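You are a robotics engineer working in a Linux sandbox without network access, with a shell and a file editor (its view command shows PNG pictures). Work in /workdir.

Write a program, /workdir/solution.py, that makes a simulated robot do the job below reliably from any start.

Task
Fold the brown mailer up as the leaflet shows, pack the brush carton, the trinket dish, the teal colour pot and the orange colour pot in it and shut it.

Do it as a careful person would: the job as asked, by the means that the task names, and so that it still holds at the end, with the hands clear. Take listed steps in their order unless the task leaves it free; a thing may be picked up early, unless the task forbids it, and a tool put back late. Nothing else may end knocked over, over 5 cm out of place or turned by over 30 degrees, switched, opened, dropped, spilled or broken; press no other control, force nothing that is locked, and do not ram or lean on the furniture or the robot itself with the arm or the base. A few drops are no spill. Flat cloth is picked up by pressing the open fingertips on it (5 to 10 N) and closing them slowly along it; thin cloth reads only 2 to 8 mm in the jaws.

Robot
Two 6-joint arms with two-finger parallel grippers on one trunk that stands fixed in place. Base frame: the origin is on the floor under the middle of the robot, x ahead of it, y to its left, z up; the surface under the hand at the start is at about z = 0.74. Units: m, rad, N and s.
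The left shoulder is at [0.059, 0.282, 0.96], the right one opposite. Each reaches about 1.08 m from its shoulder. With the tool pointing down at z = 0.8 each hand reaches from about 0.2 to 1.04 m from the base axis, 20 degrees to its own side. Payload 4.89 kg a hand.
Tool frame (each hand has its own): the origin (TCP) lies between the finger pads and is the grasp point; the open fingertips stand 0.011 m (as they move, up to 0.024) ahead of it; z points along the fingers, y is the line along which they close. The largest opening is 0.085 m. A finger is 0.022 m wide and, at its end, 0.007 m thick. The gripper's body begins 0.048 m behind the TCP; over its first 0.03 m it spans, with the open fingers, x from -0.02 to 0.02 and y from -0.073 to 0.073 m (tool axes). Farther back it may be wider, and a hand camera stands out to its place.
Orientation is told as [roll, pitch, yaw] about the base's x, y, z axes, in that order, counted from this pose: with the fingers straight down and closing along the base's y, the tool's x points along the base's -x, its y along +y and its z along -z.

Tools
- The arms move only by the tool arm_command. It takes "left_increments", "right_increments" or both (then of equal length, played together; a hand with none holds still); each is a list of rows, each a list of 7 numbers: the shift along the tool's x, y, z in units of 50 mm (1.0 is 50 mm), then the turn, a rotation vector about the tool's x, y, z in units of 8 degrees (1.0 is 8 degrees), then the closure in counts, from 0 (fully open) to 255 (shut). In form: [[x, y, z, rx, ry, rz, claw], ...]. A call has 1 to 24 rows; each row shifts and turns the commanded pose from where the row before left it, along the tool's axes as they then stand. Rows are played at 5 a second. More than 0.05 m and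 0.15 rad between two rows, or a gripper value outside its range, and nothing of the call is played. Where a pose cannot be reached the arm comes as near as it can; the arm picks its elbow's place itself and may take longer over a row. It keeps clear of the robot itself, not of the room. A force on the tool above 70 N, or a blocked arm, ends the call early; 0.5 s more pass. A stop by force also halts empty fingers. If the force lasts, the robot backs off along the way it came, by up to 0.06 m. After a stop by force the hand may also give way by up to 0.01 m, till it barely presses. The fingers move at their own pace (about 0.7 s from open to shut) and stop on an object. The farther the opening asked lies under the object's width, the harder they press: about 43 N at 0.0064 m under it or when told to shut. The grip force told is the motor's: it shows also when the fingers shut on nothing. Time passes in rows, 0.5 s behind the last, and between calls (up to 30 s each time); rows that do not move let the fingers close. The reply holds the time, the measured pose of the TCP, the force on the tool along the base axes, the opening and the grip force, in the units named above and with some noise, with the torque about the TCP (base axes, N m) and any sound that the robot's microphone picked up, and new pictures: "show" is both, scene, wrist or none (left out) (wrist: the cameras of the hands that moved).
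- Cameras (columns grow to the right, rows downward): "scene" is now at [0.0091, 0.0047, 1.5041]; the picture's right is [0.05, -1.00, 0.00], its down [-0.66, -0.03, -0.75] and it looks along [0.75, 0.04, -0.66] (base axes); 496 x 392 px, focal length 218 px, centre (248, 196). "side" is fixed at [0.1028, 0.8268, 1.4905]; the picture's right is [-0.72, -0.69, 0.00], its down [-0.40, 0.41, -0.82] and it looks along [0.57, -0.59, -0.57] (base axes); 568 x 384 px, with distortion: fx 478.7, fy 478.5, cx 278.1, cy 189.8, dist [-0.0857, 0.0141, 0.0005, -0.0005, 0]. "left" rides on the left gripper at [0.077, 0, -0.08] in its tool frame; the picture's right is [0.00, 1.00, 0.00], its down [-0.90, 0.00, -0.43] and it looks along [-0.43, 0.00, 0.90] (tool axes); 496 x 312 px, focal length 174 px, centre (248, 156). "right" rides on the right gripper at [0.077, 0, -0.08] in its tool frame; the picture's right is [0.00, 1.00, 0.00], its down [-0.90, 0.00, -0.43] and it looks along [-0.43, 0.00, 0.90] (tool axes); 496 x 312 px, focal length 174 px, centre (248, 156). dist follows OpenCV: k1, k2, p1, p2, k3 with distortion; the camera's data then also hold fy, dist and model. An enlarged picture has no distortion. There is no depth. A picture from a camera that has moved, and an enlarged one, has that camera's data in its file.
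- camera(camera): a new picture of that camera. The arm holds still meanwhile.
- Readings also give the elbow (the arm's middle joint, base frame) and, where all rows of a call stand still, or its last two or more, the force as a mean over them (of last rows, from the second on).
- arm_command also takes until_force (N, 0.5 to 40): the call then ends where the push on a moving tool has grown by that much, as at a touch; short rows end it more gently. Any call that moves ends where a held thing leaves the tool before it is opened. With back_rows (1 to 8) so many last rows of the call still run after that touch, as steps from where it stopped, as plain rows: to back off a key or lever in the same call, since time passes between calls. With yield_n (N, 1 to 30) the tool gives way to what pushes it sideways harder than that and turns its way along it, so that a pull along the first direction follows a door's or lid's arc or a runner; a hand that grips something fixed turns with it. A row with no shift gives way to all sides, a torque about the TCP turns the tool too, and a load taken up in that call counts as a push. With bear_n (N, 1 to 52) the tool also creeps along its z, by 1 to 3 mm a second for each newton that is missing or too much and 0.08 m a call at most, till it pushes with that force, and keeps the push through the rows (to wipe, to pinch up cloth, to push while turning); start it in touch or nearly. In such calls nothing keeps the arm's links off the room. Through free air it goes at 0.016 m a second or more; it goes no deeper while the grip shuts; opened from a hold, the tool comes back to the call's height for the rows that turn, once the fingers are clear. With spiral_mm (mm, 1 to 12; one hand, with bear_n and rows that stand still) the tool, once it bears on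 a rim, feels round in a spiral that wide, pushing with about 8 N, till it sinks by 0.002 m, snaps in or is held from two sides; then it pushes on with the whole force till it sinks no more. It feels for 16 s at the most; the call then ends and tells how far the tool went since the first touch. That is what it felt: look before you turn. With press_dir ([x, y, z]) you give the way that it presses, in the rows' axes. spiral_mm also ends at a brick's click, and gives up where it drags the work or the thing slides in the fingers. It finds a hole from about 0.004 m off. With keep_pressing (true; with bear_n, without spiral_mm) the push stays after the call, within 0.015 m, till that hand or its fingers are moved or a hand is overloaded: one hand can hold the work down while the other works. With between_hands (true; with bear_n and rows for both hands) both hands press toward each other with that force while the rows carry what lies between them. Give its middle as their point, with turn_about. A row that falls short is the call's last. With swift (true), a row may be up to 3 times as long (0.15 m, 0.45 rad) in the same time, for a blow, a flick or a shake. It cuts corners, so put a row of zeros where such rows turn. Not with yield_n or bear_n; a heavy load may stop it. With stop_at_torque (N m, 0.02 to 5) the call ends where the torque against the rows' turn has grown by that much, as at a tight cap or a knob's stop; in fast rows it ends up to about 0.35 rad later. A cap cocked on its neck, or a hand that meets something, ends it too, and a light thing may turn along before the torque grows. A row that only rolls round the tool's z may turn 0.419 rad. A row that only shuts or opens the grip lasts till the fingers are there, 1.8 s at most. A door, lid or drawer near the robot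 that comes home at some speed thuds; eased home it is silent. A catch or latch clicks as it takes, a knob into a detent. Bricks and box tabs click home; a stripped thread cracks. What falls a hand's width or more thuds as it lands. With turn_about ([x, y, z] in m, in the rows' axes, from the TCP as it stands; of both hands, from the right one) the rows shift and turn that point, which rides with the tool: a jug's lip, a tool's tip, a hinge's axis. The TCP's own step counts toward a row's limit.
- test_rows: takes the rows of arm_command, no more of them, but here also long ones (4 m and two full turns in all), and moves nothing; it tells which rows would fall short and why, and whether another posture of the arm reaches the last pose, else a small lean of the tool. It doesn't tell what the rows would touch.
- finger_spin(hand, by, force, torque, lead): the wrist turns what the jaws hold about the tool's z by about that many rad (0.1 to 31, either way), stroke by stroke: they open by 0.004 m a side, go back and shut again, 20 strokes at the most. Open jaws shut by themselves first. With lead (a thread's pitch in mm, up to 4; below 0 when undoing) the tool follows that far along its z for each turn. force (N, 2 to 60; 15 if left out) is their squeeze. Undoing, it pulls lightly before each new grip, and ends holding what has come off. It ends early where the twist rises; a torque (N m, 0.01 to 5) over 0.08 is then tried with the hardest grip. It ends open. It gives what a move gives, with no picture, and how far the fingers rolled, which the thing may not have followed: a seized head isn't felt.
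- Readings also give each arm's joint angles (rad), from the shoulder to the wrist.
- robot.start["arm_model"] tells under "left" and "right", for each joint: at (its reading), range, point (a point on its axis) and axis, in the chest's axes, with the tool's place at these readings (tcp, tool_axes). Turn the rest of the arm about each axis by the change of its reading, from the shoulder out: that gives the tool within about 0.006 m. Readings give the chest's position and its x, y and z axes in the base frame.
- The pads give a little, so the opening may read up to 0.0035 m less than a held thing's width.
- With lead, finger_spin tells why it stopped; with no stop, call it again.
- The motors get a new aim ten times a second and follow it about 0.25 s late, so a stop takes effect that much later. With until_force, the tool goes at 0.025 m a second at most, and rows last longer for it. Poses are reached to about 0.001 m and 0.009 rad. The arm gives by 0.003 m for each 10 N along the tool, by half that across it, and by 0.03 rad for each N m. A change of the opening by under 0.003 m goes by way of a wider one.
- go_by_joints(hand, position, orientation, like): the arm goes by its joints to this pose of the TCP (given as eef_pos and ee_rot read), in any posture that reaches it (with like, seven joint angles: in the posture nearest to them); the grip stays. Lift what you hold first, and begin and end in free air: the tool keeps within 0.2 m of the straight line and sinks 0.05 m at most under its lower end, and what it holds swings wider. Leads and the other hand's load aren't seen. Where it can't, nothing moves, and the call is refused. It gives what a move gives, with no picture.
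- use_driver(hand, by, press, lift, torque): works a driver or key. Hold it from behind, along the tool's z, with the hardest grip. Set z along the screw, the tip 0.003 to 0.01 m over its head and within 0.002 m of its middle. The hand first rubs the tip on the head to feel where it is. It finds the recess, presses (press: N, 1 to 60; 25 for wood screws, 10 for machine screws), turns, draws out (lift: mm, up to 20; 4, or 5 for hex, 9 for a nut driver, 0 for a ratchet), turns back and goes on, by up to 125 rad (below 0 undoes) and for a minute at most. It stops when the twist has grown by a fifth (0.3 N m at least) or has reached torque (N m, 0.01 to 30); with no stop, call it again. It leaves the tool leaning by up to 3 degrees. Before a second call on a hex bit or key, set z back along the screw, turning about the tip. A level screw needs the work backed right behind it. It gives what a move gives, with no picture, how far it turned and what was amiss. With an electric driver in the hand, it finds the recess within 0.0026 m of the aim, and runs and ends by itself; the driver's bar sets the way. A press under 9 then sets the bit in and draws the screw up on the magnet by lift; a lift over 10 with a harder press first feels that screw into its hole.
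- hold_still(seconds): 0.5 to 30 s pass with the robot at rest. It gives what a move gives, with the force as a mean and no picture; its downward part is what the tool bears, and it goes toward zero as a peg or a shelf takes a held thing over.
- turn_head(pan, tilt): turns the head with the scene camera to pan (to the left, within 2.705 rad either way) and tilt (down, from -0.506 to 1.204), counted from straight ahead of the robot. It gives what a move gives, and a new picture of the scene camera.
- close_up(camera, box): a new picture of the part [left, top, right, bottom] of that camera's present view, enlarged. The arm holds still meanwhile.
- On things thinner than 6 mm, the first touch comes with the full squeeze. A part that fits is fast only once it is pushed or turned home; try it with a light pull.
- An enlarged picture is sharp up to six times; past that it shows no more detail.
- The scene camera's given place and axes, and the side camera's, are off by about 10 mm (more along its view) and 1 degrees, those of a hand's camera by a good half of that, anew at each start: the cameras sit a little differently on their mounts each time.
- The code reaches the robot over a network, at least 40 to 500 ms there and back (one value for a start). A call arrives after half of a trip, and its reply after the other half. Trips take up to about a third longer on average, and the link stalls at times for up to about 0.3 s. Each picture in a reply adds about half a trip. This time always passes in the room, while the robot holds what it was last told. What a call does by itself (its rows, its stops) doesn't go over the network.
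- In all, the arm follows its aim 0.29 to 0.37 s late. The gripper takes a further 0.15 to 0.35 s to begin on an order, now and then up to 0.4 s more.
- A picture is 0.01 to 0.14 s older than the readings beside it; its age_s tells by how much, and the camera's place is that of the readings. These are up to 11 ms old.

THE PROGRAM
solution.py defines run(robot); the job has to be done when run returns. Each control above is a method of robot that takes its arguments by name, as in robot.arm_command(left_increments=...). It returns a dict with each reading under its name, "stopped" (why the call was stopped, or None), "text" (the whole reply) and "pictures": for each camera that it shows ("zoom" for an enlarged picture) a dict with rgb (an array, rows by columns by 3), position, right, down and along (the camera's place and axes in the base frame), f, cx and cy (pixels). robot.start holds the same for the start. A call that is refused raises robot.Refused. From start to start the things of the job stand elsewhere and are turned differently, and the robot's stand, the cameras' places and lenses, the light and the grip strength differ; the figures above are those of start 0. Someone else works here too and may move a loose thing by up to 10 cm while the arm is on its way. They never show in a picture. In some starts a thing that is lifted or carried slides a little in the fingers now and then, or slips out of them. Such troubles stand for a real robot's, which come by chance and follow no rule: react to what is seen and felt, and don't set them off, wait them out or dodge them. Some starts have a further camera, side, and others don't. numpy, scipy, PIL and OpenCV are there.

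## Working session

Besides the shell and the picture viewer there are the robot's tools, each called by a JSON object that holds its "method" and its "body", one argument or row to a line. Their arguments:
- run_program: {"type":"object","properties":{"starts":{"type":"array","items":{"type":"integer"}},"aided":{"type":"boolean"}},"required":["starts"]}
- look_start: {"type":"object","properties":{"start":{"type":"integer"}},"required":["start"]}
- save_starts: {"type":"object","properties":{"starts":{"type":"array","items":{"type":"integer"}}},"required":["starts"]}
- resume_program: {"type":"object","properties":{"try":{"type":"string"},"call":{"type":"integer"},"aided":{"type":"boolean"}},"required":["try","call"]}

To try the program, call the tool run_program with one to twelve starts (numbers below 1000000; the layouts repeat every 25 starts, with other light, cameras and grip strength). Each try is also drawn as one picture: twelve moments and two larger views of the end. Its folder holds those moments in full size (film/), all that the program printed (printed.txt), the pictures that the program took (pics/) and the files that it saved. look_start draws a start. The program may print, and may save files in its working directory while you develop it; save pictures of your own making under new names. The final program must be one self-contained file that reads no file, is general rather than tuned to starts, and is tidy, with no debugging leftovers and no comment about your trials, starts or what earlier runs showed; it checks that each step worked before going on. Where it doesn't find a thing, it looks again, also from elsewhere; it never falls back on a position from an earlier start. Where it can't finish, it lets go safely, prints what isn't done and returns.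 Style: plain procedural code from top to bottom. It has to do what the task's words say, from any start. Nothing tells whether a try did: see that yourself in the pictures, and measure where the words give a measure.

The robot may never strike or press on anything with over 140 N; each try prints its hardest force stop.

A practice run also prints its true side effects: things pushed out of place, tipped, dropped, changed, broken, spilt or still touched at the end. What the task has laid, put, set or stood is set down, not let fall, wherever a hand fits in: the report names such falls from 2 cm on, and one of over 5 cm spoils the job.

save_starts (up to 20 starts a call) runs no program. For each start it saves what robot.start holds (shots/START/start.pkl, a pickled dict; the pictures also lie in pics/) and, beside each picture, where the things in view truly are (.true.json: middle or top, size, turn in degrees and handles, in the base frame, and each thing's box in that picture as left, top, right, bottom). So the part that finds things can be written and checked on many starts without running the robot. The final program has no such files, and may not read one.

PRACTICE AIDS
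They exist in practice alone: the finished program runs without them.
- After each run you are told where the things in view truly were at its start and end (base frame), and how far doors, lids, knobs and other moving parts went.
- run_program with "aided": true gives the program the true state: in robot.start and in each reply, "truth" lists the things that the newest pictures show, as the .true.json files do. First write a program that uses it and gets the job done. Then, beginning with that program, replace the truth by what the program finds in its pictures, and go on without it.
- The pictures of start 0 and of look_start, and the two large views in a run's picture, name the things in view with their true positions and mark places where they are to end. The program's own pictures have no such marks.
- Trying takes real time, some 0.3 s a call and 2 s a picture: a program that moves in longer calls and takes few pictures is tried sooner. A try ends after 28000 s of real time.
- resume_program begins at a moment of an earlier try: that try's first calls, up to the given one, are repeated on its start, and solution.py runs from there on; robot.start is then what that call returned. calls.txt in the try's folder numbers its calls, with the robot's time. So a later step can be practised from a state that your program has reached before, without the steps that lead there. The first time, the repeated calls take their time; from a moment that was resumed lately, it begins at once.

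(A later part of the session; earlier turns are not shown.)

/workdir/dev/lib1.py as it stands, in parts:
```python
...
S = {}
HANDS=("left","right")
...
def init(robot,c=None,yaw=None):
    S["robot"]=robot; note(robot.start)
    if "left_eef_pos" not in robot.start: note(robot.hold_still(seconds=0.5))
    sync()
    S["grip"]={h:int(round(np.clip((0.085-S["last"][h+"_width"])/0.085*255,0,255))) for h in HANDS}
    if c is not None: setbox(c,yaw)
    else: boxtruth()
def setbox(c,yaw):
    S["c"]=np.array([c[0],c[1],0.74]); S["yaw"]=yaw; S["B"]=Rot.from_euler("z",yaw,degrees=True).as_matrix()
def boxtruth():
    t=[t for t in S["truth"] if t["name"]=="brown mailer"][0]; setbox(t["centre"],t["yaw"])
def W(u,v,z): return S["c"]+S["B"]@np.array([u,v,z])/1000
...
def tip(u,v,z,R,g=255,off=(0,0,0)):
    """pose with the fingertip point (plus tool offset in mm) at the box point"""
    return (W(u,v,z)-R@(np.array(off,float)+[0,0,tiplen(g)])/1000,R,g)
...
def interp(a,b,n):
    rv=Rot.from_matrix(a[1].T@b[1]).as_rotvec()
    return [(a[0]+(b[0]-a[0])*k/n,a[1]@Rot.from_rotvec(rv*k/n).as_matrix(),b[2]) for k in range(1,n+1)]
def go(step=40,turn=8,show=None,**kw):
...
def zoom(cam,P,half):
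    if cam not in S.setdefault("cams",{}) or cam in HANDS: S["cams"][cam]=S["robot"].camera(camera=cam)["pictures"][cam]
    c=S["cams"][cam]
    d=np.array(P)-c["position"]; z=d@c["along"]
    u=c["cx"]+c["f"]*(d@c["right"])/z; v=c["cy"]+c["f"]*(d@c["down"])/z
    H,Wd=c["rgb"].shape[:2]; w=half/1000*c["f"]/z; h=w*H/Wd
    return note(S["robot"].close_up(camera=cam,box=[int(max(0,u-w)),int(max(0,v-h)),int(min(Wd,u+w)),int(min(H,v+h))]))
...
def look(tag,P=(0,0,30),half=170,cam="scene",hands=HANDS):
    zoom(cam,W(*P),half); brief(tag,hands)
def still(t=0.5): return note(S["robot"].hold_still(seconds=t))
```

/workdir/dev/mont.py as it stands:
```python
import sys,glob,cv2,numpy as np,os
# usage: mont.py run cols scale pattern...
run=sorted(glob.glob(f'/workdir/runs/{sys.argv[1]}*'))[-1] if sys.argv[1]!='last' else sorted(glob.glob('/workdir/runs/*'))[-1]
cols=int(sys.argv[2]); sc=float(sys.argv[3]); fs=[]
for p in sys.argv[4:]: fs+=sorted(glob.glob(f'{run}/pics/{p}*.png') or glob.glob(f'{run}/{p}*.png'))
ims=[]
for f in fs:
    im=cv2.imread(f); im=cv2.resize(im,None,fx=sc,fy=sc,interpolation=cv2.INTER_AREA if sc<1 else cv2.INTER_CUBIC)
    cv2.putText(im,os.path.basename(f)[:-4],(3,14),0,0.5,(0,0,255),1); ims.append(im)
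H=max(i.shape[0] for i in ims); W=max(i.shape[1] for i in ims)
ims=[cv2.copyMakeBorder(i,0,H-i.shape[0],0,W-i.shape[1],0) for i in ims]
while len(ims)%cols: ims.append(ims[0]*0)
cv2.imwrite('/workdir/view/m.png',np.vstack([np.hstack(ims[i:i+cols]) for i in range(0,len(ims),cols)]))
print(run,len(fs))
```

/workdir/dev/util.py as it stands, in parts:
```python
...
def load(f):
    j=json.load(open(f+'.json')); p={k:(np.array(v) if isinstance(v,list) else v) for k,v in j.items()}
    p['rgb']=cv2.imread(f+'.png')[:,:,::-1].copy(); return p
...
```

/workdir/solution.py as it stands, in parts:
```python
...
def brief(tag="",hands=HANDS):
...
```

{"method": "resume_program", "body": {
  "try": "007_start0",
  "call": 51,
  "aided": true
}}

```text
start 0: the program ran to its end; ended at 210 s after 62 calls; force stops 0; side effects: kit box is still touched; picture: runs/008_start0/film.png
truly, at the start (base frame, m): brown mailer middle [0.752, 0.048, 0.741], turned -94.0 degrees; brush carton middle [0.725, 0.344, 0.749], turned -128.0 degrees; brown mailer inside top [0.756, 0.048, 0.742], turned -94.0 degrees; trinket dish middle [0.946, 0.316, 0.75], turned -110.0 degrees; colour pot middle [0.817, -0.344, 0.75], turned -179.0 degrees; colour pot middle [0.821, -0.221, 0.75], turned -159.0 degrees; brown mailer left inner wall middle [0.764, 0.224, 0.741], turned to 0.0 degrees (shut 90.0, open 0.0); brown mailer left wall top middle [0.762, 0.195, 0.741], turned to 0.0 degrees (shut 90.0, open 0.0); brown mailer left front ear middle [0.679, 0.167, 0.741], turned to -0.0 degrees (shut 90.0, open 0.0); brown mailer left outer wall middle [0.76, 0.166, 0.741], turned to -0.0 degrees (shut 90.0, open 0.0); brass thumb nut middle [0.83, 0.415, 0.746],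 turned -90.0 degrees; brown mailer left back ear middle [0.841, 0.155, 0.741], turned to 0.0 degrees (shut 90.0, open 0.0); letter d block middle [0.68, 0.505, 0.76], turned 94.0 degrees; letter a block middle [0.74, 0.505, 0.76], turned -85.0 degrees; brown mailer right inner wall middle [0.739, -0.128, 0.741], turned to 0.0 degrees (shut 90.0, open 0.0); brown mailer right wall top middle [0.741, -0.099, 0.741], turned to 0.0 degrees (shut 90.0, open 0.0)
truly, at the end (base frame, m): brown mailer middle [0.77, 0.048, 0.741], turned -90.0 degrees; brush carton middle [0.725, 0.344, 0.749], turned -128.0 degrees; brown mailer inside top [0.774, 0.048, 0.742], turned -90.0 degrees; trinket dish middle [0.946, 0.316, 0.75], turned -110.0 degrees; colour pot middle [0.817, -0.344, 0.75], turned -179.0 degrees; colour pot middle [0.821, -0.221, 0.75], turned -159.0 degrees; brown mailer back wall middle [0.853, 0.048, 0.741], turned to 0.1 degrees (shut 90.0, open 0.0); brown mailer front wall middle [0.718, 0.047, 0.767], turned to 98.9 degrees (shut 90.0, open 0.0); brown mailer left outer wall middle [0.769, 0.166, 0.741], turned to 0.1 degrees (shut 90.0, open 0.0); brown mailer right front ear middle [0.701, -0.058, 0.769], turned to -47.1 degrees (shut 90.0, open 0.0); brown mailer left back ear middle [0.85, 0.161, 0.741], turned to 0.1 degrees (shut 90.0, open 0.0); brown mailer left wall top middle [0.769, 0.195, 0.741], turned to -0.1 degrees (shut 90.0, open 0.0); brown mailer left front ear middle [0.699, 0.152, 0.769], turned to -47.1 degrees (shut 90.0, open 0.0); brown mailer left inner wall middle [0.769, 0.224, 0.741], turned to -0.1 degrees (shut 90.0, open 0.0); brown mailer lid middle [0.935, 0.049, 0.741], turned to -0.0 degrees (shut 90.0, open 0.0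); brown mailer left lid wing middle [0.936, 0.151, 0.741], turned to 0.0 degrees (shut 90.0, open 0.0)
truly, parts that move: brown mailer left inner wall turns from 90 (shut) to 0 (open) degrees: 0 at the start, -0.1 to 0 on the way, -0.1 at the end; brown mailer left wall top turns from 90 (shut) to 0 (open) degrees: 0 at the start, -0.1 to 0 on the way, -0.1 at the end; brown mailer left front ear turns from 90 (shut) to 0 (open) degrees: -0 at the start, -82 to -0 on the way, -47.1 at the end; brown mailer left outer wall turns from 90 (shut) to 0 (open) degrees: -0 at the start, -0 to 0.6 on the way, 0.1 at the end; brown mailer left back ear turns from 90 (shut) to 0 (open) degrees: 0 at the start, 0 to 0.1 on the way, 0.1 at the end; brown mailer right inner wall turns from 90 (shut) to 0 (open) degrees: 0 at the start, 0 to 0 on the way, 0 at the end; brown mailer right wall top turns from 90 (shut) to 0 (open) degrees: 0 at the start, -0.1 to 0 on the way, -0 at the end; brown mailer back wall turns from 90 (shut) to 0 (open) degrees: -0 at the start, -0 to 0.1 on the way, 0.1 at the end
hold t71.5 L[-30.7  26.    2.3] f[ -2.3 -12.2  34.1] R[  32.7 -138.8   34.7] f[0.2 0.2 0. ] F=50
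at 95 wait 0.5 t76.1 R[ 38.4 -64.7  41.5] f[ 0.6 -1.3  0.6] F=95
   rel t78.5 R[  39.1 -121.    25.9] f[-0.1  0.1 -0.1] F=53
at 95 wait 0.5 t83.0 R[ 38.3 -65.3  42.3] f[ 0.4 -1.9 -0.1] F=93
   rel t85.2 R[  38.4 -120.8   25.6] f[ 0.2  0.1 -0.1] F=53
at 95 wait 20 t109.2 R[ 38.1 -64.9  42.2] f[ 0.1 -1.4 -0.4] F=92
   rel t111.5 R[  38.5 -120.6   25.8] f[ 0.4 -0.3  0.7] F=53
at 120 wait 0.5 t116.0 R[ 38.2 -47.5  37.5] f[ 0.3 -1.1  1.5] F=117
   rel t118.3 R[  37.8 -120.8   25.7] f[-0.2  0.   0.2] F=64
at 120 wait 10 t132.2 R[ 38.  -48.2  37. ] f[-0.1 -1.3  0.5] F=116 box[0. 2. 1.] 0 tilt0
   rel t134.6 R[  38.8 -120.4   25.1] f[-0.3  0.5  0.6] F=68 box[0. 2. 1.] 0 tilt0
at 140 wait 0.5 t139.0 R[ 38.3 -36.8  28.6] f[ 0.  -0.6  2. ] F=137 box[0. 2. 1.] 0 tilt0
   rel t141.3 R[  38.4 -119.7   25.3] f[ 0.2 -0.3  0.7] F=76 box[0. 2. 1.] 0 tilt0
at 160 wait 0.5 t145.7 R[ 38.3 -30.   19.8] f[ 0.7 -4.7  9.1] F=153 Lfe=-38 Rfe=-38 box[0. 2. 1.] 0 tilt0
   rel t148.0 R[  39.  -119.9   25.2] f[-0.3  0.5  0. ] F=85 Lfe=-16 Rfe=-16 box[0. 2. 1.] 0 tilt0
at 160 wait 0.5 t152.6 R[ 38.2 -30.   18.4] f[ 1.1 -5.1  5.7] F=155 Lfe=-47 Rfe=-47 box[0. 2. 1.] 0 tilt0
   rel t154.9 R[  38.7 -120.8   26.1] f[-0.1 -0.6  0.3] F=89 Lfe=-20 Rfe=-20 box[0. 2. 1.] 0 tilt0
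at 178 wait 0.5 t159.3 R[ 38.4 -27.4  12.1] f[ 3.  -8.4 15.5] F=164 Lfe=-77 Rfe=-77 box[0. 2. 1.] 0 tilt0
   rel t161.6 R[  38.8 -120.9   26.6] f[0.2 0.4 0.4] F=94 Lfe=-38 Rfe=-38 box[0. 2. 1.] 0 tilt0
at 178 wait 10 t175.5 R[ 38.2 -27.   11.7] f[ 1.7 -6.8 14.9] F=164 Lfe=-82 Rfe=-82 box[0. 2. 1.] 0 tilt0
   rel t177.7 R[  38.4 -121.    26. ] f[-0.7  0.3 -0.2] F=98 Lfe=-47 Rfe=-47 box[0. 3. 1.] 0 tilt0
at 181 wait 5 t186.6 R[ 38.7 -28.3  11. ] f[ 2.9 -8.8 19.3] F=165 Lfe=-82 Rfe=-82 box[0. 3. 1.] 0 tilt0
   rel t188.8 R[  38.9 -120.7   26.9] f[-0.5 -0.2  0.2] F=99 Lfe=-47 Rfe=-47 box[0. 3. 1.] 0 tilt0
later t209.8 R[  39.  -120.4   26.8] f[-0. -0. -0.] F=99 Lfe=-47 Rfe=-47 box[0. 3. 1.] 0 tilt0
```

```bash
cd /workdir
cat > dev/kin.py <<'EOF'
import pickle,numpy as np
from scipy.spatial.transform import Rotation as Rot
M=pickle.load(open('/workdir/shots/0/start.pkl','rb'))['arm_model']
J=[0,1,3,4,5,6]
def fk(h,q):
    m=M[h]; R=np.eye(3); t=np.zeros(3); P=[];A=[]
    for k,j in enumerate(J):
        a=np.array(m['axis'][j]); a/=np.linalg.norm(a); p=np.array(m['point'][j])
        P.append(R@p+t+[0,0,.96]); A.append(R@a)
        Q=Rot.from_rotvec(a*(q[k]-m['at'][j])).as_matrix()
        t=t+R@(p-Q@p); R=R@Q
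    return R@np.array(m['tcp'])+t+[0,0,.96],R@np.array(m['tool_axes']).T,np.array(P),np.array(A)
def ik(h,p,R,q=None):
    m=M[h]; q=np.array([m['at'][j] for j in J]) if q is None else q.copy()
    lo,hi=np.array([m['range'][j] for j in J]).T
    for i in range(80):
        x,Q,P,A=fk(h,q); e=np.r_[p-x,0.25*Rot.from_matrix(R@Q.T).as_rotvec()]
        if np.linalg.norm(e)<1e-4: break
        Jm=np.vstack([np.cross(A,x-P).T,0.25*A.T])
        d=np.linalg.solve(Jm.T@Jm+1e-4*np.eye(6),Jm.T@e)
        q=np.clip(q+d*min(1,0.3/np.abs(d).max()),lo,hi)
    return q,np.linalg.norm(e)
if __name__=='__main__':
    R0=np.diag([-1.,1,-1])
    for z in (0.764,0.9):
      for pitch in (20,0,-20,-40):
        out=[]
        for y in (-0.1,0,0.1,0.2,0.3,0.4):
            q=None;best=None
            for x in np.arange(0.6,1.2,0.01):
                q,e=ik('left',np.array([x,y,z]),Rot.from_euler('y',pitch,degrees=True).as_matrix()@R0,q)
                if e<5e-4: best=round(x,2)
                elif best: break
            out.append(float(best or 0))
        print(z,pitch,out)
EOF
python3 dev/kin.py
```

```text
0.764 20 [0.73, 0.79, 0.83, 0.86, 0.88, 0.89]
0.764 0 [0.82, 0.88, 0.92, 0.95, 0.97, 0.98]
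0.764 -20 [0.9, 0.96, 1.0, 1.03, 1.05, 1.06]
0.764 -40 [0.95, 1.01, 1.05, 1.08, 1.1, 1.11]
0.9 20 [0.7, 0.76, 0.81, 0.84, 0.86, 0.87]
0.9 0 [0.8, 0.86, 0.9, 0.93, 0.95, 0.96]
0.9 -20 [0.89, 0.95, 0.99, 1.02, 1.04, 1.05]
0.9 -40 [0.95, 1.01, 1.05, 1.08, 1.1, 1.11]
```

```bash
cd /workdir; cat dev/lib1.py - > dev/lib2.py <<'EOF'
SG={"left":1,"right":-1}
OTHER={"left":"right","right":"left"}
def O(h,cam=0,lean=0,az=0):
    """hand orientation in the hand's mirrored box frame: azimuth 0 outward, 90 toward the lid, -90 toward the front wall"""
    s=SG[h]; d=lambda a: S["B"]@np.array([s*np.cos(np.radians(a)),np.sin(np.radians(a)),0])
    x=d(cam); z=np.array([0,0,-1.0]); R=np.stack([x,np.cross(z,x),z],1)
    return Rot.from_rotvec(np.cross([0,0,1.0],d(az))*np.radians(lean)).as_matrix()@R
def P(h,U,v,z,cam=0,lean=0,az=0,g=255,off=(0,0,0)):
    return tip(SG[h]*U,v,z,O(h,cam,lean,az),g,(off[0],off[1]*SG[h],off[2]))
def up(h,dz,g=None): return (S[h][0]+[0,0,dz/1000],S[h][1],S["grip"][h] if g is None else g)
def arc(c,r,a): a=np.radians(a); return c[0]+r*np.cos(a),c[1]+r*np.sin(a)
def see(tag,P=(0,0,40),half=220,cam="scene",hands=HANDS): look(tag,P,half,cam,hands)
def rebox():
    zoom("scene",W(0,0,20),220); boxtruth(); print("box",S["c"],S["yaw"])
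EOF
cat dev/lib2.py - > solution.py <<'EOF'
def run(robot):
    init(robot)
    L,R="left","right"
    go(left=[P(L,0,30,120,cam=90,g=0),P(L,0,30,10,cam=90,g=0)],right=P(R,300,150,200,cam=0))
    go(left=P(L,0,30,-2,cam=90,g=0),step=5); still(); see("press")
    setbox([0.735,0.0],90)
    go(left=P(L,0,30,-2,cam=90,g=0),step=10); still(); see("dragged")
    go(left=P(L,0,30,120,cam=90,g=0)); rebox()
    # back wall
    go(right=[P(R,120,-25,120,0,35,0),P(R,120,-25,20,0,35,0)],left=[P(L,20,330,120,90,40,90),P(L,20,310,10,90,50,90)])
    go(right=P(R,120,-25,-2,0,35,0),step=5)
    go(left=[P(L,20,290,-20,90,50,90,off=(-11,0,0)),P(L,20,252,-20,90,50,90,off=(-11,0,0))],step=15); still(); see("under",(0,100,40),300)
    def A(th,r,lean): 
        v,z=arc((56,1),r,th); return P(L,20,v,z,90,lean,90,off=(-11,0,0))
    for ths in ((0,5,10,15,20),(25,30,35,40,45),(55,65,75,85,90),(100,110,120,130),(140,150,155)):
        go(left=[A(t,np.interp(t,[0,60,130],[196,190,130]),np.interp(t,[0,50,90,130],[50,50,30,15])) for t in ths],step=20); still(); see(f"back {ths[-1]}",(0,50,80),300)
    still(5); see("held",(0,50,80),300)
    go(left=[A(t,130,np.interp(t,[70,90,130],[45,30,15])) for t in range(150,65,-10)]+[P(L,150,200,200,60,30,90)],step=20); see("rel",(0,50,80),300)
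    go(right=P(R,150,-25,120,0,35,0)); see("free"); see("free",cam="side")
EOF
```

```text
(no output)
```

{"method": "run_program", "body": {
  "starts": [7],
  "aided": true
}}

```text
start 7: the program ran to its end; ended at 54 s after 40 calls; force stops 0; side effects: none; picture: runs/009_start7/film.png
truly, at the start (base frame, m): brown mailer middle [0.838, 0.059, 0.741], turned 87.0 degrees; brush carton middle [0.745, 0.313, 0.749], turned -151.0 degrees; brown mailer inside top [0.834, 0.059, 0.742], turned 87.0 degrees; trinket dish middle [0.985, 0.229, 0.75], turned 167.0 degrees; colour pot middle [0.709, -0.234, 0.75], turned -116.0 degrees; colour pot middle [0.969, -0.379, 0.75], turned 167.0 degrees; brown mailer left lid wing middle [0.665, -0.034, 0.741], turned to 0.0 degrees (shut 90.0, open 0.0); brown mailer left inner wall middle [0.828, -0.117, 0.741], turned to 0.0 degrees (shut 90.0, open 0.0); pouring collar middle [0.74, -0.5, 0.746], turned -90.0 degrees; brown mailer left back ear middle [0.75, -0.049, 0.741], turned to 0.0 degrees (shut 90.0, open 0.0); brown mailer right lid wing middle [0.677, 0.171, 0.741], turned to 0.0 degrees (shut 90.0, open 0.0); brown mailer left wall top middle [0.83, -0.088, 0.741], turned to 0.0 degrees (shut 90.0, open 0.0); mould key middle [0.835, -0.473, 0.748], turned -90.0 degrees; letter d block middle [0.73, 0.455, 0.76], turned 94.0 degrees; brown mailer tuck flap middle [0.594, 0.072, 0.741], turned to -0.0 degrees (shut 90.0, open 0.0); brown mailer left outer wall middle [0.831, -0.059, 0.741], turned to -0.0 degrees (shut 90.0, open 0.0)
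truly, at the end (base frame, m): brown mailer middle [0.781, 0.027, 0.741], turned 85.0 degrees; brush carton middle [0.745, 0.313, 0.749], turned -151.0 degrees; brown mailer inside top [0.777, 0.027, 0.742], turned 85.0 degrees; trinket dish middle [0.985, 0.229, 0.75], turned 167.0 degrees; colour pot middle [0.709, -0.234, 0.75], turned -116.0 degrees; colour pot middle [0.969, -0.379, 0.75], turned 167.0 degrees; brown mailer left wall top middle [0.768, -0.12, 0.741], turned to 1.0 degrees (shut 90.0, open 0.0); brown mailer left inner wall middle [0.765, -0.149, 0.742], turned to 0.0 degrees (shut 90.0, open 0.0); brown mailer left outer wall middle [0.77, -0.091, 0.741], turned to 0.0 degrees (shut 90.0, open 0.0); brown mailer left lid wing middle [0.667, -0.066, 0.804], turned to -1.3 degrees (shut 90.0, open 0.0); brown mailer left front ear middle [0.852, -0.093, 0.741], turned to 0.2 degrees (shut 90.0, open 0.0); brown mailer left back ear middle [0.69, -0.078, 0.744], turned to 0.3 degrees (shut 90.0, open 0.0); brown mailer tuck flap middle [0.683, 0.036, 0.881], turned to 1.5 degrees (shut 90.0, open 0.0); brown mailer right lid wing middle [0.685, 0.138, 0.804], turned to -1.3 degrees (shut 90.0, open 0.0); brown mailer lid middle [0.676, 0.036, 0.802], turned to 87.2 degrees (shut 90.0, open 0.0); brown mailer front wall middle [0.864, 0.019, 0.741], turned to 0.1 degrees (shut 90.0, open 0.0)
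truly, parts that move: brown mailer left lid wing turns from 90 (shut) to 0 (open) degrees: 0 at the start, -4.1 to 0.1 on the way, -1.3 at the end; brown mailer left inner wall turns from 90 (shut) to 0 (open) degrees: 0 at the start, 0 to 0 on the way, 0 at the end; brown mailer left back ear turns from 90 (shut) to 0 (open) degrees: 0 at the start, 0 to 0.3 on the way, 0.3 at the end; brown mailer right lid wing turns from 90 (shut) to 0 (open) degrees: 0 at the start, -4.1 to 0.4 on the way, -1.3 at the end; brown mailer left wall top turns from 90 (shut) to 0 (open) degrees: 0 at the start, 0 to 1 on the way, 1 at the end; brown mailer tuck flap turns from 90 (shut) to 0 (open) degrees: -0 at the start, -0 to 10.6 on the way, 1.5 at the end; brown mailer left outer wall turns from 90 (shut) to 0 (open) degrees: -0 at the start, -0.1 to 0.1 on the way, 0 at the end; brown mailer back wall turns from 90 (shut) to 0 (open) degrees: -0 at the start, -0 to 9.3 on the way, 7.5 at the end
press t6.0 L[-0.2 30.1  1.8] f[0.7 2.1 5.4] R[-300.3  150.5  200.4] f[-0.   0.1  0. ] 
dragged t10.6 L[ 1.7 28.   1.4] f[ 1.  -2.7  8.3] R[-233.    63.   200.4] f[0.1 0.1 0.1]  box[ 31. -38.   1.] -3 tilt0
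box [0.8 0.  0.7] 87.0
  !! ["left hand out of reach, approached as far as the arm can: row 2 (row 2: the arm would meet the robot's body; short by 0.008 m and 0.0 rad)"]
  stopped None
under t20.8 L[ 19.3 301.7  -6.6] f[ 0.  -0.  -0.1] R[-119.9  -24.9    7.7] f[ 1.2  7.8 20.3] Lwt=1
back 20 t24.3 L[ 22.6 249.7  58.4] f[2.5 5.4 1.6] R[-122.8  -30.4    7.8] f[-3.4 -7.1 17.2] B=4 Lid=16 Lwt=1 Tk=10 box[ -3.4 -12.2   1. ] -2 tilt0
back 45 t27.3 L[ 21.6 200.8 126.5] f[1.  1.8 0.8] R[-122.5  -30.     7.8] f[-3.3 -6.4 17.3] B=9 Lid=41 Lwt=1 Tk=7 box[ -3.4 -12.2   1. ] -2 tilt0
back 90 t31.2 L[ 21.2  68.1 158.3] f[0.3 0.5 0.7] R[-122.3  -29.8    7.8] f[-3.1 -5.2 17.7] Lid=97 Lwt=1 Tk=4 box[ -3.4 -12.2   1. ] -2 tilt0
back 130 t34.9 L[ 21.9 -15.2  96.7] f[0.4 0.4 0.2] R[-122.4  -29.5    7.8] f[-2.5 -4.8 17.8] B=5 Lid=137 Lwt=1 Tk=3 box[ -3.4 -12.2   1. ] -2 tilt0
back 155 t38.0 L[ 20.8 -50.1  52.6] f[-0.1 -0.7  1.6] R[-122.3  -29.4    7.8] f[-3.  -4.7 17.6] Lid=147 Lwg=-4 Lwt=1 Rwg=-4 Tk=6 box[ -3.4 -12.2   1. ] -2 tilt0
held t43.8 L[ 20.8 -50.   52.5] f[ 0.4 -0.2  1.3] R[-122.2  -29.3    7.8] f[-2.5 -4.4 17.8] Lid=147 Lwg=-4 Lwt=1 Rwg=-4 Tk=6 box[ -3.4 -12.2   1. ] -2 tilt0
rel t51.5 L[153.1 201.4 197.5] f[-0.   0.5 -0.3] R[-122.1  -29.2    7.8] f[-3.  -4.1 18.3] B=8 Lid=88 Lwg=-1 Lwt=1 Rwg=-1 box[ -3.4 -12.2   1. ] -2 tilt0
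free t53.2 L[152.8 200.8 197. ] f[-0.7 -0.9 -1.2] R[-149.2  -23.4  120.2] f[-0.2  0.9 -0.6] Lid=87 Lwg=-1 Lwt=1 Rwg=-1 Tk=2 box[-3.5 -9.2  1. ] -2 tilt0
free t53.2 L[152.8 200.8 197. ] f[-0.7 -0.9 -1.2] R[-149.2  -23.4  120.2] f[-0.2  0.9 -0.6] Lid=87 Lwg=-1 Lwt=1 Rwg=-1 Tk=2 box[-3.5 -9.2  1. ] -2 tilt0
```

```bash
cd /workdir; cat dev/lib2.py - > solution.py <<'EOF'
def run(robot):
    init(robot)
    L,R="left","right"
    def f(t): still(); see(t,hands=[L])
    go(left=[P(L,0,30,120,cam=90,g=0),P(L,0,30,10,cam=90,g=0)],right=P(R,300,150,200,cam=0))
    go(left=P(L,0,30,-6,cam=90,g=0),step=5); f("press")
    go(left=P(L,0,40,-6,cam=90,g=0),step=2); f("v10")
    go(left=P(L,0,70,-6,cam=90,g=0),step=2); f("v40")
    go(left=P(L,-40,70,-6,cam=90,g=0),step=8); f("u-40 fast")
    go(left=P(L,-40,70,-6,cam=70,g=0),turn=2); f("turn20"); print(S["last"]["left_moment"])
    go(left=P(L,-40,70,15,cam=70,g=0)); rebox()
    go(left=[P(L,0,30,15,cam=90)]*2)
    go(left=P(L,0,30,-3,cam=90),step=5); f("press closed")
    go(left=P(L,0,60,-3,cam=90),step=3); f("v30")
    go(left=P(L,0,60,15,cam=90)); rebox()
    go(left=[P(L,0,-150,20,cam=90,lean=0),P(L,100,-150,20,cam=90,lean=0)])
    go(left=P(L,100,-150,-5,cam=90),step=5); f("table")
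    go(left=P(L,130,-150,-5,cam=90),step=3); f("table 30")
    go(left=P(L,130,-150,30,cam=90))
EOF
```

```text
(no output)
```

{"method": "run_program", "body": {
  "starts": [7],
  "aided": true
}}

```text
start 7: the program ran to its end; ended at 52 s after 40 calls; force stops 0; side effects: none; picture: runs/010_start7/film.png
truly, at the start (base frame, m): brown mailer middle [0.838, 0.059, 0.741], turned 87.0 degrees; brush carton middle [0.745, 0.313, 0.749], turned -151.0 degrees; brown mailer inside top [0.834, 0.059, 0.742], turned 87.0 degrees; trinket dish middle [0.985, 0.229, 0.75], turned 167.0 degrees; colour pot middle [0.709, -0.234, 0.75], turned -116.0 degrees; colour pot middle [0.969, -0.379, 0.75], turned 167.0 degrees; brown mailer left lid wing middle [0.665, -0.034, 0.741], turned to 0.0 degrees (shut 90.0, open 0.0); brown mailer left inner wall middle [0.828, -0.117, 0.741], turned to 0.0 degrees (shut 90.0, open 0.0); pouring collar middle [0.74, -0.5, 0.746], turned -90.0 degrees; brown mailer left back ear middle [0.75, -0.049, 0.741], turned to 0.0 degrees (shut 90.0, open 0.0); brown mailer right lid wing middle [0.677, 0.171, 0.741], turned to 0.0 degrees (shut 90.0, open 0.0); brown mailer left wall top middle [0.83, -0.088, 0.741], turned to 0.0 degrees (shut 90.0, open 0.0); mould key middle [0.835, -0.473, 0.748], turned -90.0 degrees; letter d block middle [0.73, 0.455, 0.76], turned 94.0 degrees; brown mailer tuck flap middle [0.594, 0.072, 0.741], turned to -0.0 degrees (shut 90.0, open 0.0); brown mailer left outer wall middle [0.831, -0.059, 0.741], turned to -0.0 degrees (shut 90.0, open 0.0)
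truly, at the end (base frame, m): brown mailer middle [0.787, 0.041, 0.741], turned 84.0 degrees; brush carton middle [0.745, 0.313, 0.749], turned -151.0 degrees; brown mailer inside top [0.783, 0.041, 0.742], turned 84.0 degrees; trinket dish middle [0.985, 0.229, 0.75], turned 167.0 degrees; colour pot middle [0.709, -0.234, 0.75], turned -116.0 degrees; colour pot middle [0.969, -0.379, 0.75], turned 167.0 degrees; brown mailer right front ear middle [0.879, 0.145, 0.741], turned to 0.4 degrees (shut 90.0, open 0.0); brown mailer front wall middle [0.869, 0.032, 0.741], turned to 0.2 degrees (shut 90.0, open 0.0); brown mailer right outer wall middle [0.799, 0.158, 0.741], turned to 0.0 degrees (shut 90.0, open 0.0); brown mailer right wall top middle [0.802, 0.187, 0.741], turned to -0.0 degrees (shut 90.0, open 0.0); brown mailer right inner wall middle [0.805, 0.216, 0.741], turned to -0.0 degrees (shut 90.0, open 0.0); brass thumb nut middle [0.88, 0.365, 0.746], turned -90.0 degrees; brown mailer right back ear middle [0.717, 0.161, 0.741], turned to 0.6 degrees (shut 90.0, open 0.0); brown mailer left front ear middle [0.856, -0.08, 0.741], turned to 0.3 degrees (shut 90.0, open 0.0); brown mailer left inner wall middle [0.769, -0.134, 0.741], turned to 0.0 degrees (shut 90.0, open 0.0); brown mailer back wall middle [0.704, 0.049, 0.741], turned to 0.1 degrees (shut 90.0, open 0.0)
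truly, parts that move: brown mailer left lid wing turns from 90 (shut) to 0 (open) degrees: 0 at the start, 0 to 0.3 on the way, 0.3 at the end; brown mailer left inner wall turns from 90 (shut) to 0 (open) degrees: 0 at the start, 0 to 0 on the way, 0 at the end; brown mailer left back ear turns from 90 (shut) to 0 (open) degrees: 0 at the start, 0 to 0.4 on the way, 0.4 at the end; brown mailer right lid wing turns from 90 (shut) to 0 (open) degrees: 0 at the start, 0 to 0.5 on the way, 0.5 at the end; brown mailer left wall top turns from 90 (shut) to 0 (open) degrees: 0 at the start, 0 to 0 on the way, 0 at the end; brown mailer tuck flap turns from 90 (shut) to 0 (open) degrees: -0 at the start, -0 to -0 on the way, -0 at the end; brown mailer left outer wall turns from 90 (shut) to 0 (open) degrees: -0 at the start, -0 to 0.2 on the way, 0 at the end; brown mailer back wall turns from 90 (shut) to 0 (open) degrees: -0 at the start, -0 to 0.1 on the way, 0.1 at the end
press t6.2 L[ 0.3 30.   1.6] f[ 3.5  1.6 12.2] 
v10 t9.5 L[ 0.  37.2  1. ] f[ 0.  -4.6 11.3]  box[-0.4  7.   1. ] 0 tilt0
v40 t14.5 L[ 0.3 68.3 -0.9] f[ 0.3 -3.7 10. ] Rbe=1 box[ 0.  38.1  1. ] 0 tilt0
  stopped stopped in row 5 (left hand): the held thing left the tool; the commanded pose is now the measured one
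u-40 fast t18.5 L[-17.8  70.    2.1] f[ 0.3 -0.3  2.9] Rbe=1 box[-11.   38.5   1. ] 0 tilt0
turn20 t22.7 L[-38.9  68.9   0.6] f[ 4.5  2.  13.3] Rbe=1 box[-20.9  35.    1. ] -3 tilt0
[0.37, -0.12, 0.28]
box [0.8 0.  0.7] 84.0
press closed t28.5 L[ 0.1 28.4  1.6] f[ 0.8  3.3 12.1] Rbe=1
v30 t32.6 L[-0.1 57.4  1.9] f[-0.6 -3.1  8.7] Rbe=1 box[-0.6 15.   1. ] 0 tilt0
box [0.8 0.  0.7] 84.0
  !! ['left hand out of reach, approached as far as the arm can: row 5 (row 5: joint 3 at its end (1 is at the shoulder); short by 0.039 m and 0.0 rad)']
  stopped None
  !! ['left hand out of reach, approached as far as the arm can: row 15 (row 15: joint 3 at its end (1 is at the shoulder); short by 0.006 m and 0.0 rad)']
  stopped None
table t42.9 L[  62.3 -132.9    2.2] f[-0.1 -0.3  0.3] Rbe=1
table 30 t49.8 L[ 129.9 -148.5   -0.1] f[-4.9  0.1  8.9] Rbe=1
  !! ['left hand out of reach, approached as far as the arm can: row 1 (row 1: joint 3 at its end (1 is at the shoulder); short by 0.013 m and 0.0 rad)']
  stopped None
```

```bash
cd /workdir; cat dev/lib2.py - > solution.py <<'EOF'
def run(robot):
    init(robot)
    L,R="left","right"
    SG[L],SG[R]=-1,1
    def f(t): still(); brief(t,hands=[R])
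    go(left=[P(L,70,20,120,-90,25,0),P(L,70,20,20,-90,25,0)],right=P(R,60,-20,100,-90))
    go(left=P(L,70,20,-12,-90,25,0),step=5); still(); see("hold")
    for name,k in (("closed",dict(cam=-90)),("closed lean",dict(cam=-90,lean=20,az=0)),("closed leanx",dict(cam=-90,lean=20,az=-90)),("open",dict(cam=0,g=0))):
        z={"closed":-1,"closed lean":-0.5,"closed leanx":2,"open":-2}[name]
        go(right=[P(R,40,0,20,**k)]*3)
        go(right=P(R,40,0,z,**k),step=5); f(name)
        go(right=P(R,60,0,z,**k),step=3); f("  u")
        go(right=P(R,60,-20 if name!="open" else 8,z,**k),step=3); f("  v")
        go(right=P(R,60,-20,20,**k))
    see("end")
    go(left=P(L,200,20,150,-90,25,0))
    k=dict(cam=0,g=0)
    go(right=[P(R,0,0,20,**k)]*2)
    go(right=P(R,0,0,-6,**k),step=5); f("press")
    go(right=P(R,40,0,-6,**k),step=3); see("u40",hands=[R])
    go(right=P(R,0,0,-6,**k),step=10); see("u0 fast",hands=[R])
    go(right=P(R,0,0,-6,cam=30,g=0),turn=3); see("turn30",hands=[R])
    go(right=up(R,30))
EOF
```

```text
(no output)
```

{"method": "run_program", "body": {
  "starts": [0],
  "aided": true
}}

```text
start 0: the program ran to its end; ended at 77 s after 50 calls; force stops 0; side effects: none; picture: runs/011_start0/film.png
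truly, at the start (base frame, m): brown mailer middle [0.752, 0.048, 0.741], turned -94.0 degrees; brush carton middle [0.725, 0.344, 0.749], turned -128.0 degrees; brown mailer inside top [0.756, 0.048, 0.742], turned -94.0 degrees; trinket dish middle [0.946, 0.316, 0.75], turned -110.0 degrees; colour pot middle [0.817, -0.344, 0.75], turned -179.0 degrees; colour pot middle [0.821, -0.221, 0.75], turned -159.0 degrees; brown mailer left inner wall middle [0.764, 0.224, 0.741], turned to 0.0 degrees (shut 90.0, open 0.0); brown mailer left wall top middle [0.762, 0.195, 0.741], turned to 0.0 degrees (shut 90.0, open 0.0); brown mailer left front ear middle [0.679, 0.167, 0.741], turned to -0.0 degrees (shut 90.0, open 0.0); brown mailer left outer wall middle [0.76, 0.166, 0.741], turned to -0.0 degrees (shut 90.0, open 0.0); brass thumb nut middle [0.83, 0.415, 0.746], turned -90.0 degrees; brown mailer left back ear middle [0.841, 0.155, 0.741], turned to 0.0 degrees (shut 90.0, open 0.0); letter d block middle [0.68, 0.505, 0.76], turned 94.0 degrees; letter a block middle [0.74, 0.505, 0.76], turned -85.0 degrees; brown mailer right inner wall middle [0.739, -0.128, 0.741], turned to 0.0 degrees (shut 90.0, open 0.0); brown mailer right wall top middle [0.741, -0.099, 0.741], turned to 0.0 degrees (shut 90.0, open 0.0)
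truly, at the end (base frame, m): brown mailer middle [0.753, 0.05, 0.741], turned -95.0 degrees; brush carton middle [0.725, 0.344, 0.749], turned -128.0 degrees; brown mailer inside top [0.757, 0.049, 0.742], turned -95.0 degrees; trinket dish middle [0.946, 0.316, 0.75], turned -110.0 degrees; colour pot middle [0.817, -0.344, 0.75], turned -179.0 degrees; colour pot middle [0.821, -0.221, 0.75], turned -159.0 degrees; brown mailer front wall middle [0.671, 0.057, 0.741], turned to 0.2 degrees (shut 90.0, open 0.0); brown mailer back wall middle [0.836, 0.042, 0.741], turned to 0.0 degrees (shut 90.0, open 0.0); brown mailer right outer wall middle [0.743, -0.068, 0.741], turned to 0.0 degrees (shut 90.0, open 0.0); brown mailer left outer wall middle [0.763, 0.167, 0.741], turned to 0.0 degrees (shut 90.0, open 0.0); brown mailer right front ear middle [0.662, -0.056, 0.741], turned to 0.0 degrees (shut 90.0, open 0.0); brown mailer right back ear middle [0.825, -0.07, 0.741], turned to 0.0 degrees (shut 90.0, open 0.0); brown mailer left front ear middle [0.682, 0.169, 0.741], turned to 0.0 degrees (shut 90.0, open 0.0); brown mailer left back ear middle [0.844, 0.155, 0.741], turned to 0.1 degrees (shut 90.0, open 0.0); brown mailer right wall top middle [0.741, -0.097, 0.741], turned to -0.0 degrees (shut 90.0, open 0.0); brown mailer left wall top middle [0.766, 0.196, 0.741], turned to 0.1 degrees (shut 90.0, open 0.0)
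truly, parts that move: brown mailer left inner wall turns from 90 (shut) to 0 (open) degrees: 0 at the start, 0 to 0 on the way, -0 at the end; brown mailer left wall top turns from 90 (shut) to 0 (open) degrees: 0 at the start, 0 to 0.1 on the way, 0.1 at the end; brown mailer left front ear turns from 90 (shut) to 0 (open) degrees: -0 at the start, -0 to 0.1 on the way, 0 at the end; brown mailer left outer wall turns from 90 (shut) to 0 (open) degrees: -0 at the start, -0 to -0 on the way, 0 at the end; brown mailer left back ear turns from 90 (shut) to 0 (open) degrees: 0 at the start, 0 to 0.1 on the way, 0.1 at the end; brown mailer right inner wall turns from 90 (shut) to 0 (open) degrees: 0 at the start, 0 to 0 on the way, -0 at the end; brown mailer right wall top turns from 90 (shut) to 0 (open) degrees: 0 at the start, 0 to 0 on the way, -0 at the end; brown mailer back wall turns from 90 (shut) to 0 (open) degrees: -0 at the start, -0 to -0 on the way, 0 at the end
hold t6.4 L[-70.5  20.7   2. ] f[-0.6 -9.3 27.9] R[ 58.9 -21.6 100.7] f[ 0.3 -0.1 -0.2] 
closed t12.6 R[39.8 -0.2  1.9] f[ 0.7 -0.3  6.1] 
  u t16.0 R[58.5  0.3  1.7] f[-3.6 -0.6  6.3] 
  v t19.3 R[ 59.8 -18.2   1.8] f[-0.2  3.   5.4] 
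closed lean t25.1 R[40.   0.1  2.8] f[ 1.2 -3.1  6.3] 
  u t28.6 R[58.7  0.8  2.5] f[-4.8 -0.2  7.7] 
  v t32.1 R[ 60.6 -17.8   2.5] f[-0.1  4.3  7.4] 
closed leanx t38.0 R[40.3 -0.3  5.5] f[ 1.3 -2.1  7. ] 
  u t41.3 R[59.4  0.3  5.4] f[-3.1  0.1  5.1] 
  v t44.7 R[ 60.5 -17.6   5.6] f[0.2 2.6 4.7] 
open t52.2 R[40.7  0.1  1.8] f[ 0.9 -0.5  6.9]  box[-0.1  1.   1. ] -1 tilt0
  u t55.6 R[59.4  0.5  1.8] f[-3.4 -1.3  5.8]  box[-0.1  1.   1. ] -1 tilt0
  v t58.2 R[60.6  7.3  1.5] f[-0.6 -3.8  6.6] 
end t59.2 L[-70.2  22.7   2.1] f[-0.1 -2.4 27.7] R[ 60.7 -20.5  19.5] f[-0.7  0.3 -0.2] 
press t66.1 R[0.5 1.  1.4] f[ 3.  -4.3 15.4]  box[-4.  -0.3  1. ] 0 tilt0
u40 t69.8 R[39.9  0.2 -2. ] f[-3.1 -0.2  8.1]  box[22.1 -0.5  1. ] 0 tilt0
u0 fast t71.6 R[ 2.5  0.5 -3.2] f[ 4.2 -0.1 10.7]  box[-2.1  0.9  1. ] -1 tilt0
turn30 t74.7 R[ 0.9  0.6 -3.6] f[ 0.4 -0.4  6.5]  box[-2.1  0.9  1. ] -1 tilt0
  stopped stopped in row 1 (right hand): the held thing left the tool; the commanded pose is now the measured one
```

```bash
cd /workdir
cat dev/lib2.py - > dev/lib3.py <<'EOF'
PIV={"front wall":(0,-56),"back wall":(0,56),"left outer wall":(-90.8,0),"right outer wall":(90.8,0)}
def setbox(c,yaw):
    S["c"]=np.array([c[0],c[1],0.74]); S["yaw"]=yaw; S["B"]=Rot.from_euler("z",yaw,degrees=True).as_matrix()
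    s=1 if np.sin(np.radians(yaw))>0 else -1; SG["left"],SG["right"]=s,-s
def rebox():
    zoom("scene",W(0,0,20),220); T={t["name"]:t for t in S["truth"]}
    m=T["brown mailer"]; A=[(0,0)]; Bp=[m["centre"][:2]]
    for k,p in PIV.items():
        if "brown mailer "+k in T: A.append(p); Bp.append(T["brown mailer "+k]["pivot"][:2])
    A=np.array(A)/1000; Bp=np.array(Bp); a=A-A.mean(0); b=Bp-Bp.mean(0); y0=np.radians(m["yaw"])
    z=((b[:,0]+1j*b[:,1])*(a[:,0]-1j*a[:,1])).sum()+0.004*np.exp(1j*y0); y=np.angle(z)
    c=Bp.mean(0)-np.array([[np.cos(y),-np.sin(y)],[np.sin(y),np.cos(y)]])@A.mean(0)
    setbox(c,np.degrees(y)); print("box",np.round(c*1000,1),round(np.degrees(y),1))
def hold(h,U,v,cam,lean,az,depth=11,high=110):
    go(**{h:[P(h,U,v,high,cam,lean,az),P(h,U,v,18,cam,lean,az)]})
    go(**{h:P(h,U,v,4-depth-3,cam,lean,az)},step=6)
def front_wall(h):
    o=OTHER[h]
    go(**{o:P(o,15,25,110,0,25,20),h:P(h,24,-135,110,-90)})
    hold(o,15,25,0,25,20)
    def E(v,z,U=24,lean=0): return P(h,U,v,z,-90,lean,0,off=(-11,0,0))
    def A(t,r,U=24,lean=0): v,z=arc((-56,0.2),r,180-t); return E(v,z,U,lean)
    go(**{h:[E(-120,30),E(-117,6)]})
    go(**{h:[E(-116,0.2),E(-105,0.2)]},step=3); brief("pushed")
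    go(**{h:[A(t,49) for t in np.arange(2.5,46,2.5)]}); see("45")
    go(**{h:[A(t,np.interp(t,[45,90],[49,42]),np.interp(t,[60,120],[24,50]),0) for t in np.arange(50,151,5)]}); still(4); see("150")
    go(**{h:[A(t,42,50) for t in np.arange(140,70,-10)]+[E(-85,80,50)]}); see("rel")
    go(**{o:[up(o,20),P(o,250,0,200,0,10,0)]})
EOF
cat dev/lib3.py - > solution.py <<'EOF'
def run(robot):
    init(robot); rebox()
    L,R="left","right"
    front_wall(R); rebox()
    # pinch the front wall and turn
    c0=S["c"].copy(); y0=S["yaw"]
    go(right=[P(R,40,-57,90,0,g=150),P(R,40,-57,25,0,g=150)])
    go(right=[(S[R][0],S[R][1],255)]); print("width",S["last"]["right_width"]); see("pinched")
    p,Q=S[R]; rel=(S["B"].T@(p-c0),S["B"].T@Q)
    def at(cx,cy,yaw):
        B=Rot.from_euler("z",yaw,degrees=True).as_matrix(); c=np.array([cx,cy,0.74])-B@[0,0.05,0]
        return (c+B@rel[0],B@rel[1],255)
    way=[at(0.69,0.04,y0)]+[at(0.69,0.04,y) for y in np.linspace(y0,-270,25)[1:]]+[at(0.67,0.02,-270)]
    go(right=way,step=20,turn=6); setbox([0.72,0.02],90); see("turned")
    go(right=[(S[R][0],S[R][1],150)]); go(right=up(R,100)); see("let go"); rebox()
EOF
```

```text
(no output)
```

{"method": "run_program", "body": {
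  "starts": [0],
  "aided": true
}}

```text
start 0: the program ran to its end; ended at 56 s after 27 calls; force stops 0; side effects: none; picture: runs/012_start0/film.png
truly, at the start (base frame, m): brown mailer middle [0.752, 0.048, 0.741], turned -94.0 degrees; brush carton middle [0.725, 0.344, 0.749], turned -128.0 degrees; brown mailer inside top [0.756, 0.048, 0.742], turned -94.0 degrees; trinket dish middle [0.946, 0.316, 0.75], turned -110.0 degrees; colour pot middle [0.817, -0.344, 0.75], turned -179.0 degrees; colour pot middle [0.821, -0.221, 0.75], turned -159.0 degrees; brown mailer left inner wall middle [0.764, 0.224, 0.741], turned to 0.0 degrees (shut 90.0, open 0.0); brown mailer left wall top middle [0.762, 0.195, 0.741], turned to 0.0 degrees (shut 90.0, open 0.0); brown mailer left front ear middle [0.679, 0.167, 0.741], turned to -0.0 degrees (shut 90.0, open 0.0); brown mailer left outer wall middle [0.76, 0.166, 0.741], turned to -0.0 degrees (shut 90.0, open 0.0); brass thumb nut middle [0.83, 0.415, 0.746], turned -90.0 degrees; brown mailer left back ear middle [0.841, 0.155, 0.741], turned to 0.0 degrees (shut 90.0, open 0.0); letter d block middle [0.68, 0.505, 0.76], turned 94.0 degrees; letter a block middle [0.74, 0.505, 0.76], turned -85.0 degrees; brown mailer right inner wall middle [0.739, -0.128, 0.741], turned to 0.0 degrees (shut 90.0, open 0.0); brown mailer right wall top middle [0.741, -0.099, 0.741], turned to 0.0 degrees (shut 90.0, open 0.0)
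truly, at the end (base frame, m): brown mailer middle [0.753, 0.049, 0.741], turned -94.0 degrees; brush carton middle [0.725, 0.344, 0.749], turned -128.0 degrees; brown mailer inside top [0.757, 0.049, 0.742], turned -94.0 degrees; trinket dish middle [0.946, 0.316, 0.75], turned -110.0 degrees; colour pot middle [0.817, -0.344, 0.75], turned -179.0 degrees; colour pot middle [0.821, -0.221, 0.75], turned -159.0 degrees; brown mailer back wall middle [0.836, 0.043, 0.741], turned to 0.0 degrees (shut 90.0, open 0.0); brown mailer front wall middle [0.672, 0.055, 0.75], turned to 19.5 degrees (shut 90.0, open 0.0); brown mailer left outer wall middle [0.761, 0.167, 0.741], turned to 0.4 degrees (shut 90.0, open 0.0); brown mailer left back ear middle [0.842, 0.156, 0.741], turned to 0.0 degrees (shut 90.0, open 0.0); brown mailer right outer wall middle [0.745, -0.069, 0.741], turned to 0.0 degrees (shut 90.0, open 0.0); brown mailer left front ear middle [0.681, 0.167, 0.75], turned to 0.0 degrees (shut 90.0, open 0.0); brown mailer left wall top middle [0.763, 0.196, 0.741], turned to -0.0 degrees (shut 90.0, open 0.0); brown mailer right back ear middle [0.826, -0.069, 0.741], turned to 0.0 degrees (shut 90.0, open 0.0); brown mailer lid middle [0.917, 0.037, 0.741], turned to -0.0 degrees (shut 90.0, open 0.0); brown mailer right front ear middle [0.665, -0.058, 0.75], turned to 0.0 degrees (shut 90.0, open 0.0)
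truly, parts that move: brown mailer left inner wall turns from 90 (shut) to 0 (open) degrees: 0 at the start, 0 to 0 on the way, -0 at the end; brown mailer left wall top turns from 90 (shut) to 0 (open) degrees: 0 at the start, 0 to 0 on the way, -0 at the end; brown mailer left front ear turns from 90 (shut) to 0 (open) degrees: -0 at the start, -0 to -0 on the way, 0 at the end; brown mailer left outer wall turns from 90 (shut) to 0 (open) degrees: -0 at the start, -0 to 0.4 on the way, 0.4 at the end; brown mailer left back ear turns from 90 (shut) to 0 (open) degrees: 0 at the start, 0 to 0 on the way, 0 at the end; brown mailer right inner wall turns from 90 (shut) to 0 (open) degrees: 0 at the start, 0 to 0 on the way, -0 at the end; brown mailer right wall top turns from 90 (shut) to 0 (open) degrees: 0 at the start, 0 to 0 on the way, -0 at the end; brown mailer back wall turns from 90 (shut) to 0 (open) degrees: -0 at the start, -0 to -0 on the way, 0 at the end
box [751.9  48.2] -93.9
pushed t11.0 L[-15.6  26.5   6. ] f[-1.1 -4.4 30.8] R[  24.3 -119.2    1.2] f[ 0.6 -6.5  0.3]  box[0.1 2.1 1. ] -0 tilt0
45 t15.4 L[-15.6  26.7   5.9] f[-1.  -4.3 31.2] R[  24.  -105.2   36.4] f[ 1.6 -7.6  3.8] F=41 box[0.1 2.1 1. ] -0 tilt0
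150 t26.2 L[-15.6  26.9   5.9] f[-0.2 -3.5 31. ] R[ 50.4 -31.   21.5] f[-0.1 -0.1  0.1] F=20 box[0.1 2.1 1. ] -0 tilt0
rel t29.0 L[-15.6  27.    5.9] f[-0.6 -2.7 30.6] R[ 50.1 -96.5  81.3] f[ 0.1 -0.2 -0.1] F=20 box[0.1 2.1 1. ] -0 tilt0
box [753.   48.8] -93.9
width 0.0002
pinched t37.4 L[-248.9   -1.4  200. ] f[ 0. -0.  0.] R[ 40.9 -56.2  23.3] f[-0.2  0.   0.1] F=20
turned t52.2 L[277.2 -48.6 199.9] f[-0.5 -0.2 -0.1] R[ 40.4 -55.7  23.6] f[-0.1 -0.3  0.3] F=20 box[ 29. -33.   1.] -184 tilt0
let go t55.5 L[277.3 -48.5 199.9] f[-0.6 -0.1  0.4] R[ 40.7 -56.7 125.3] f[ 1.2 -0.3 -0.9] F=20 box[ 29. -33.   1.] -184 tilt0
box [753.   48.8] -93.9
```

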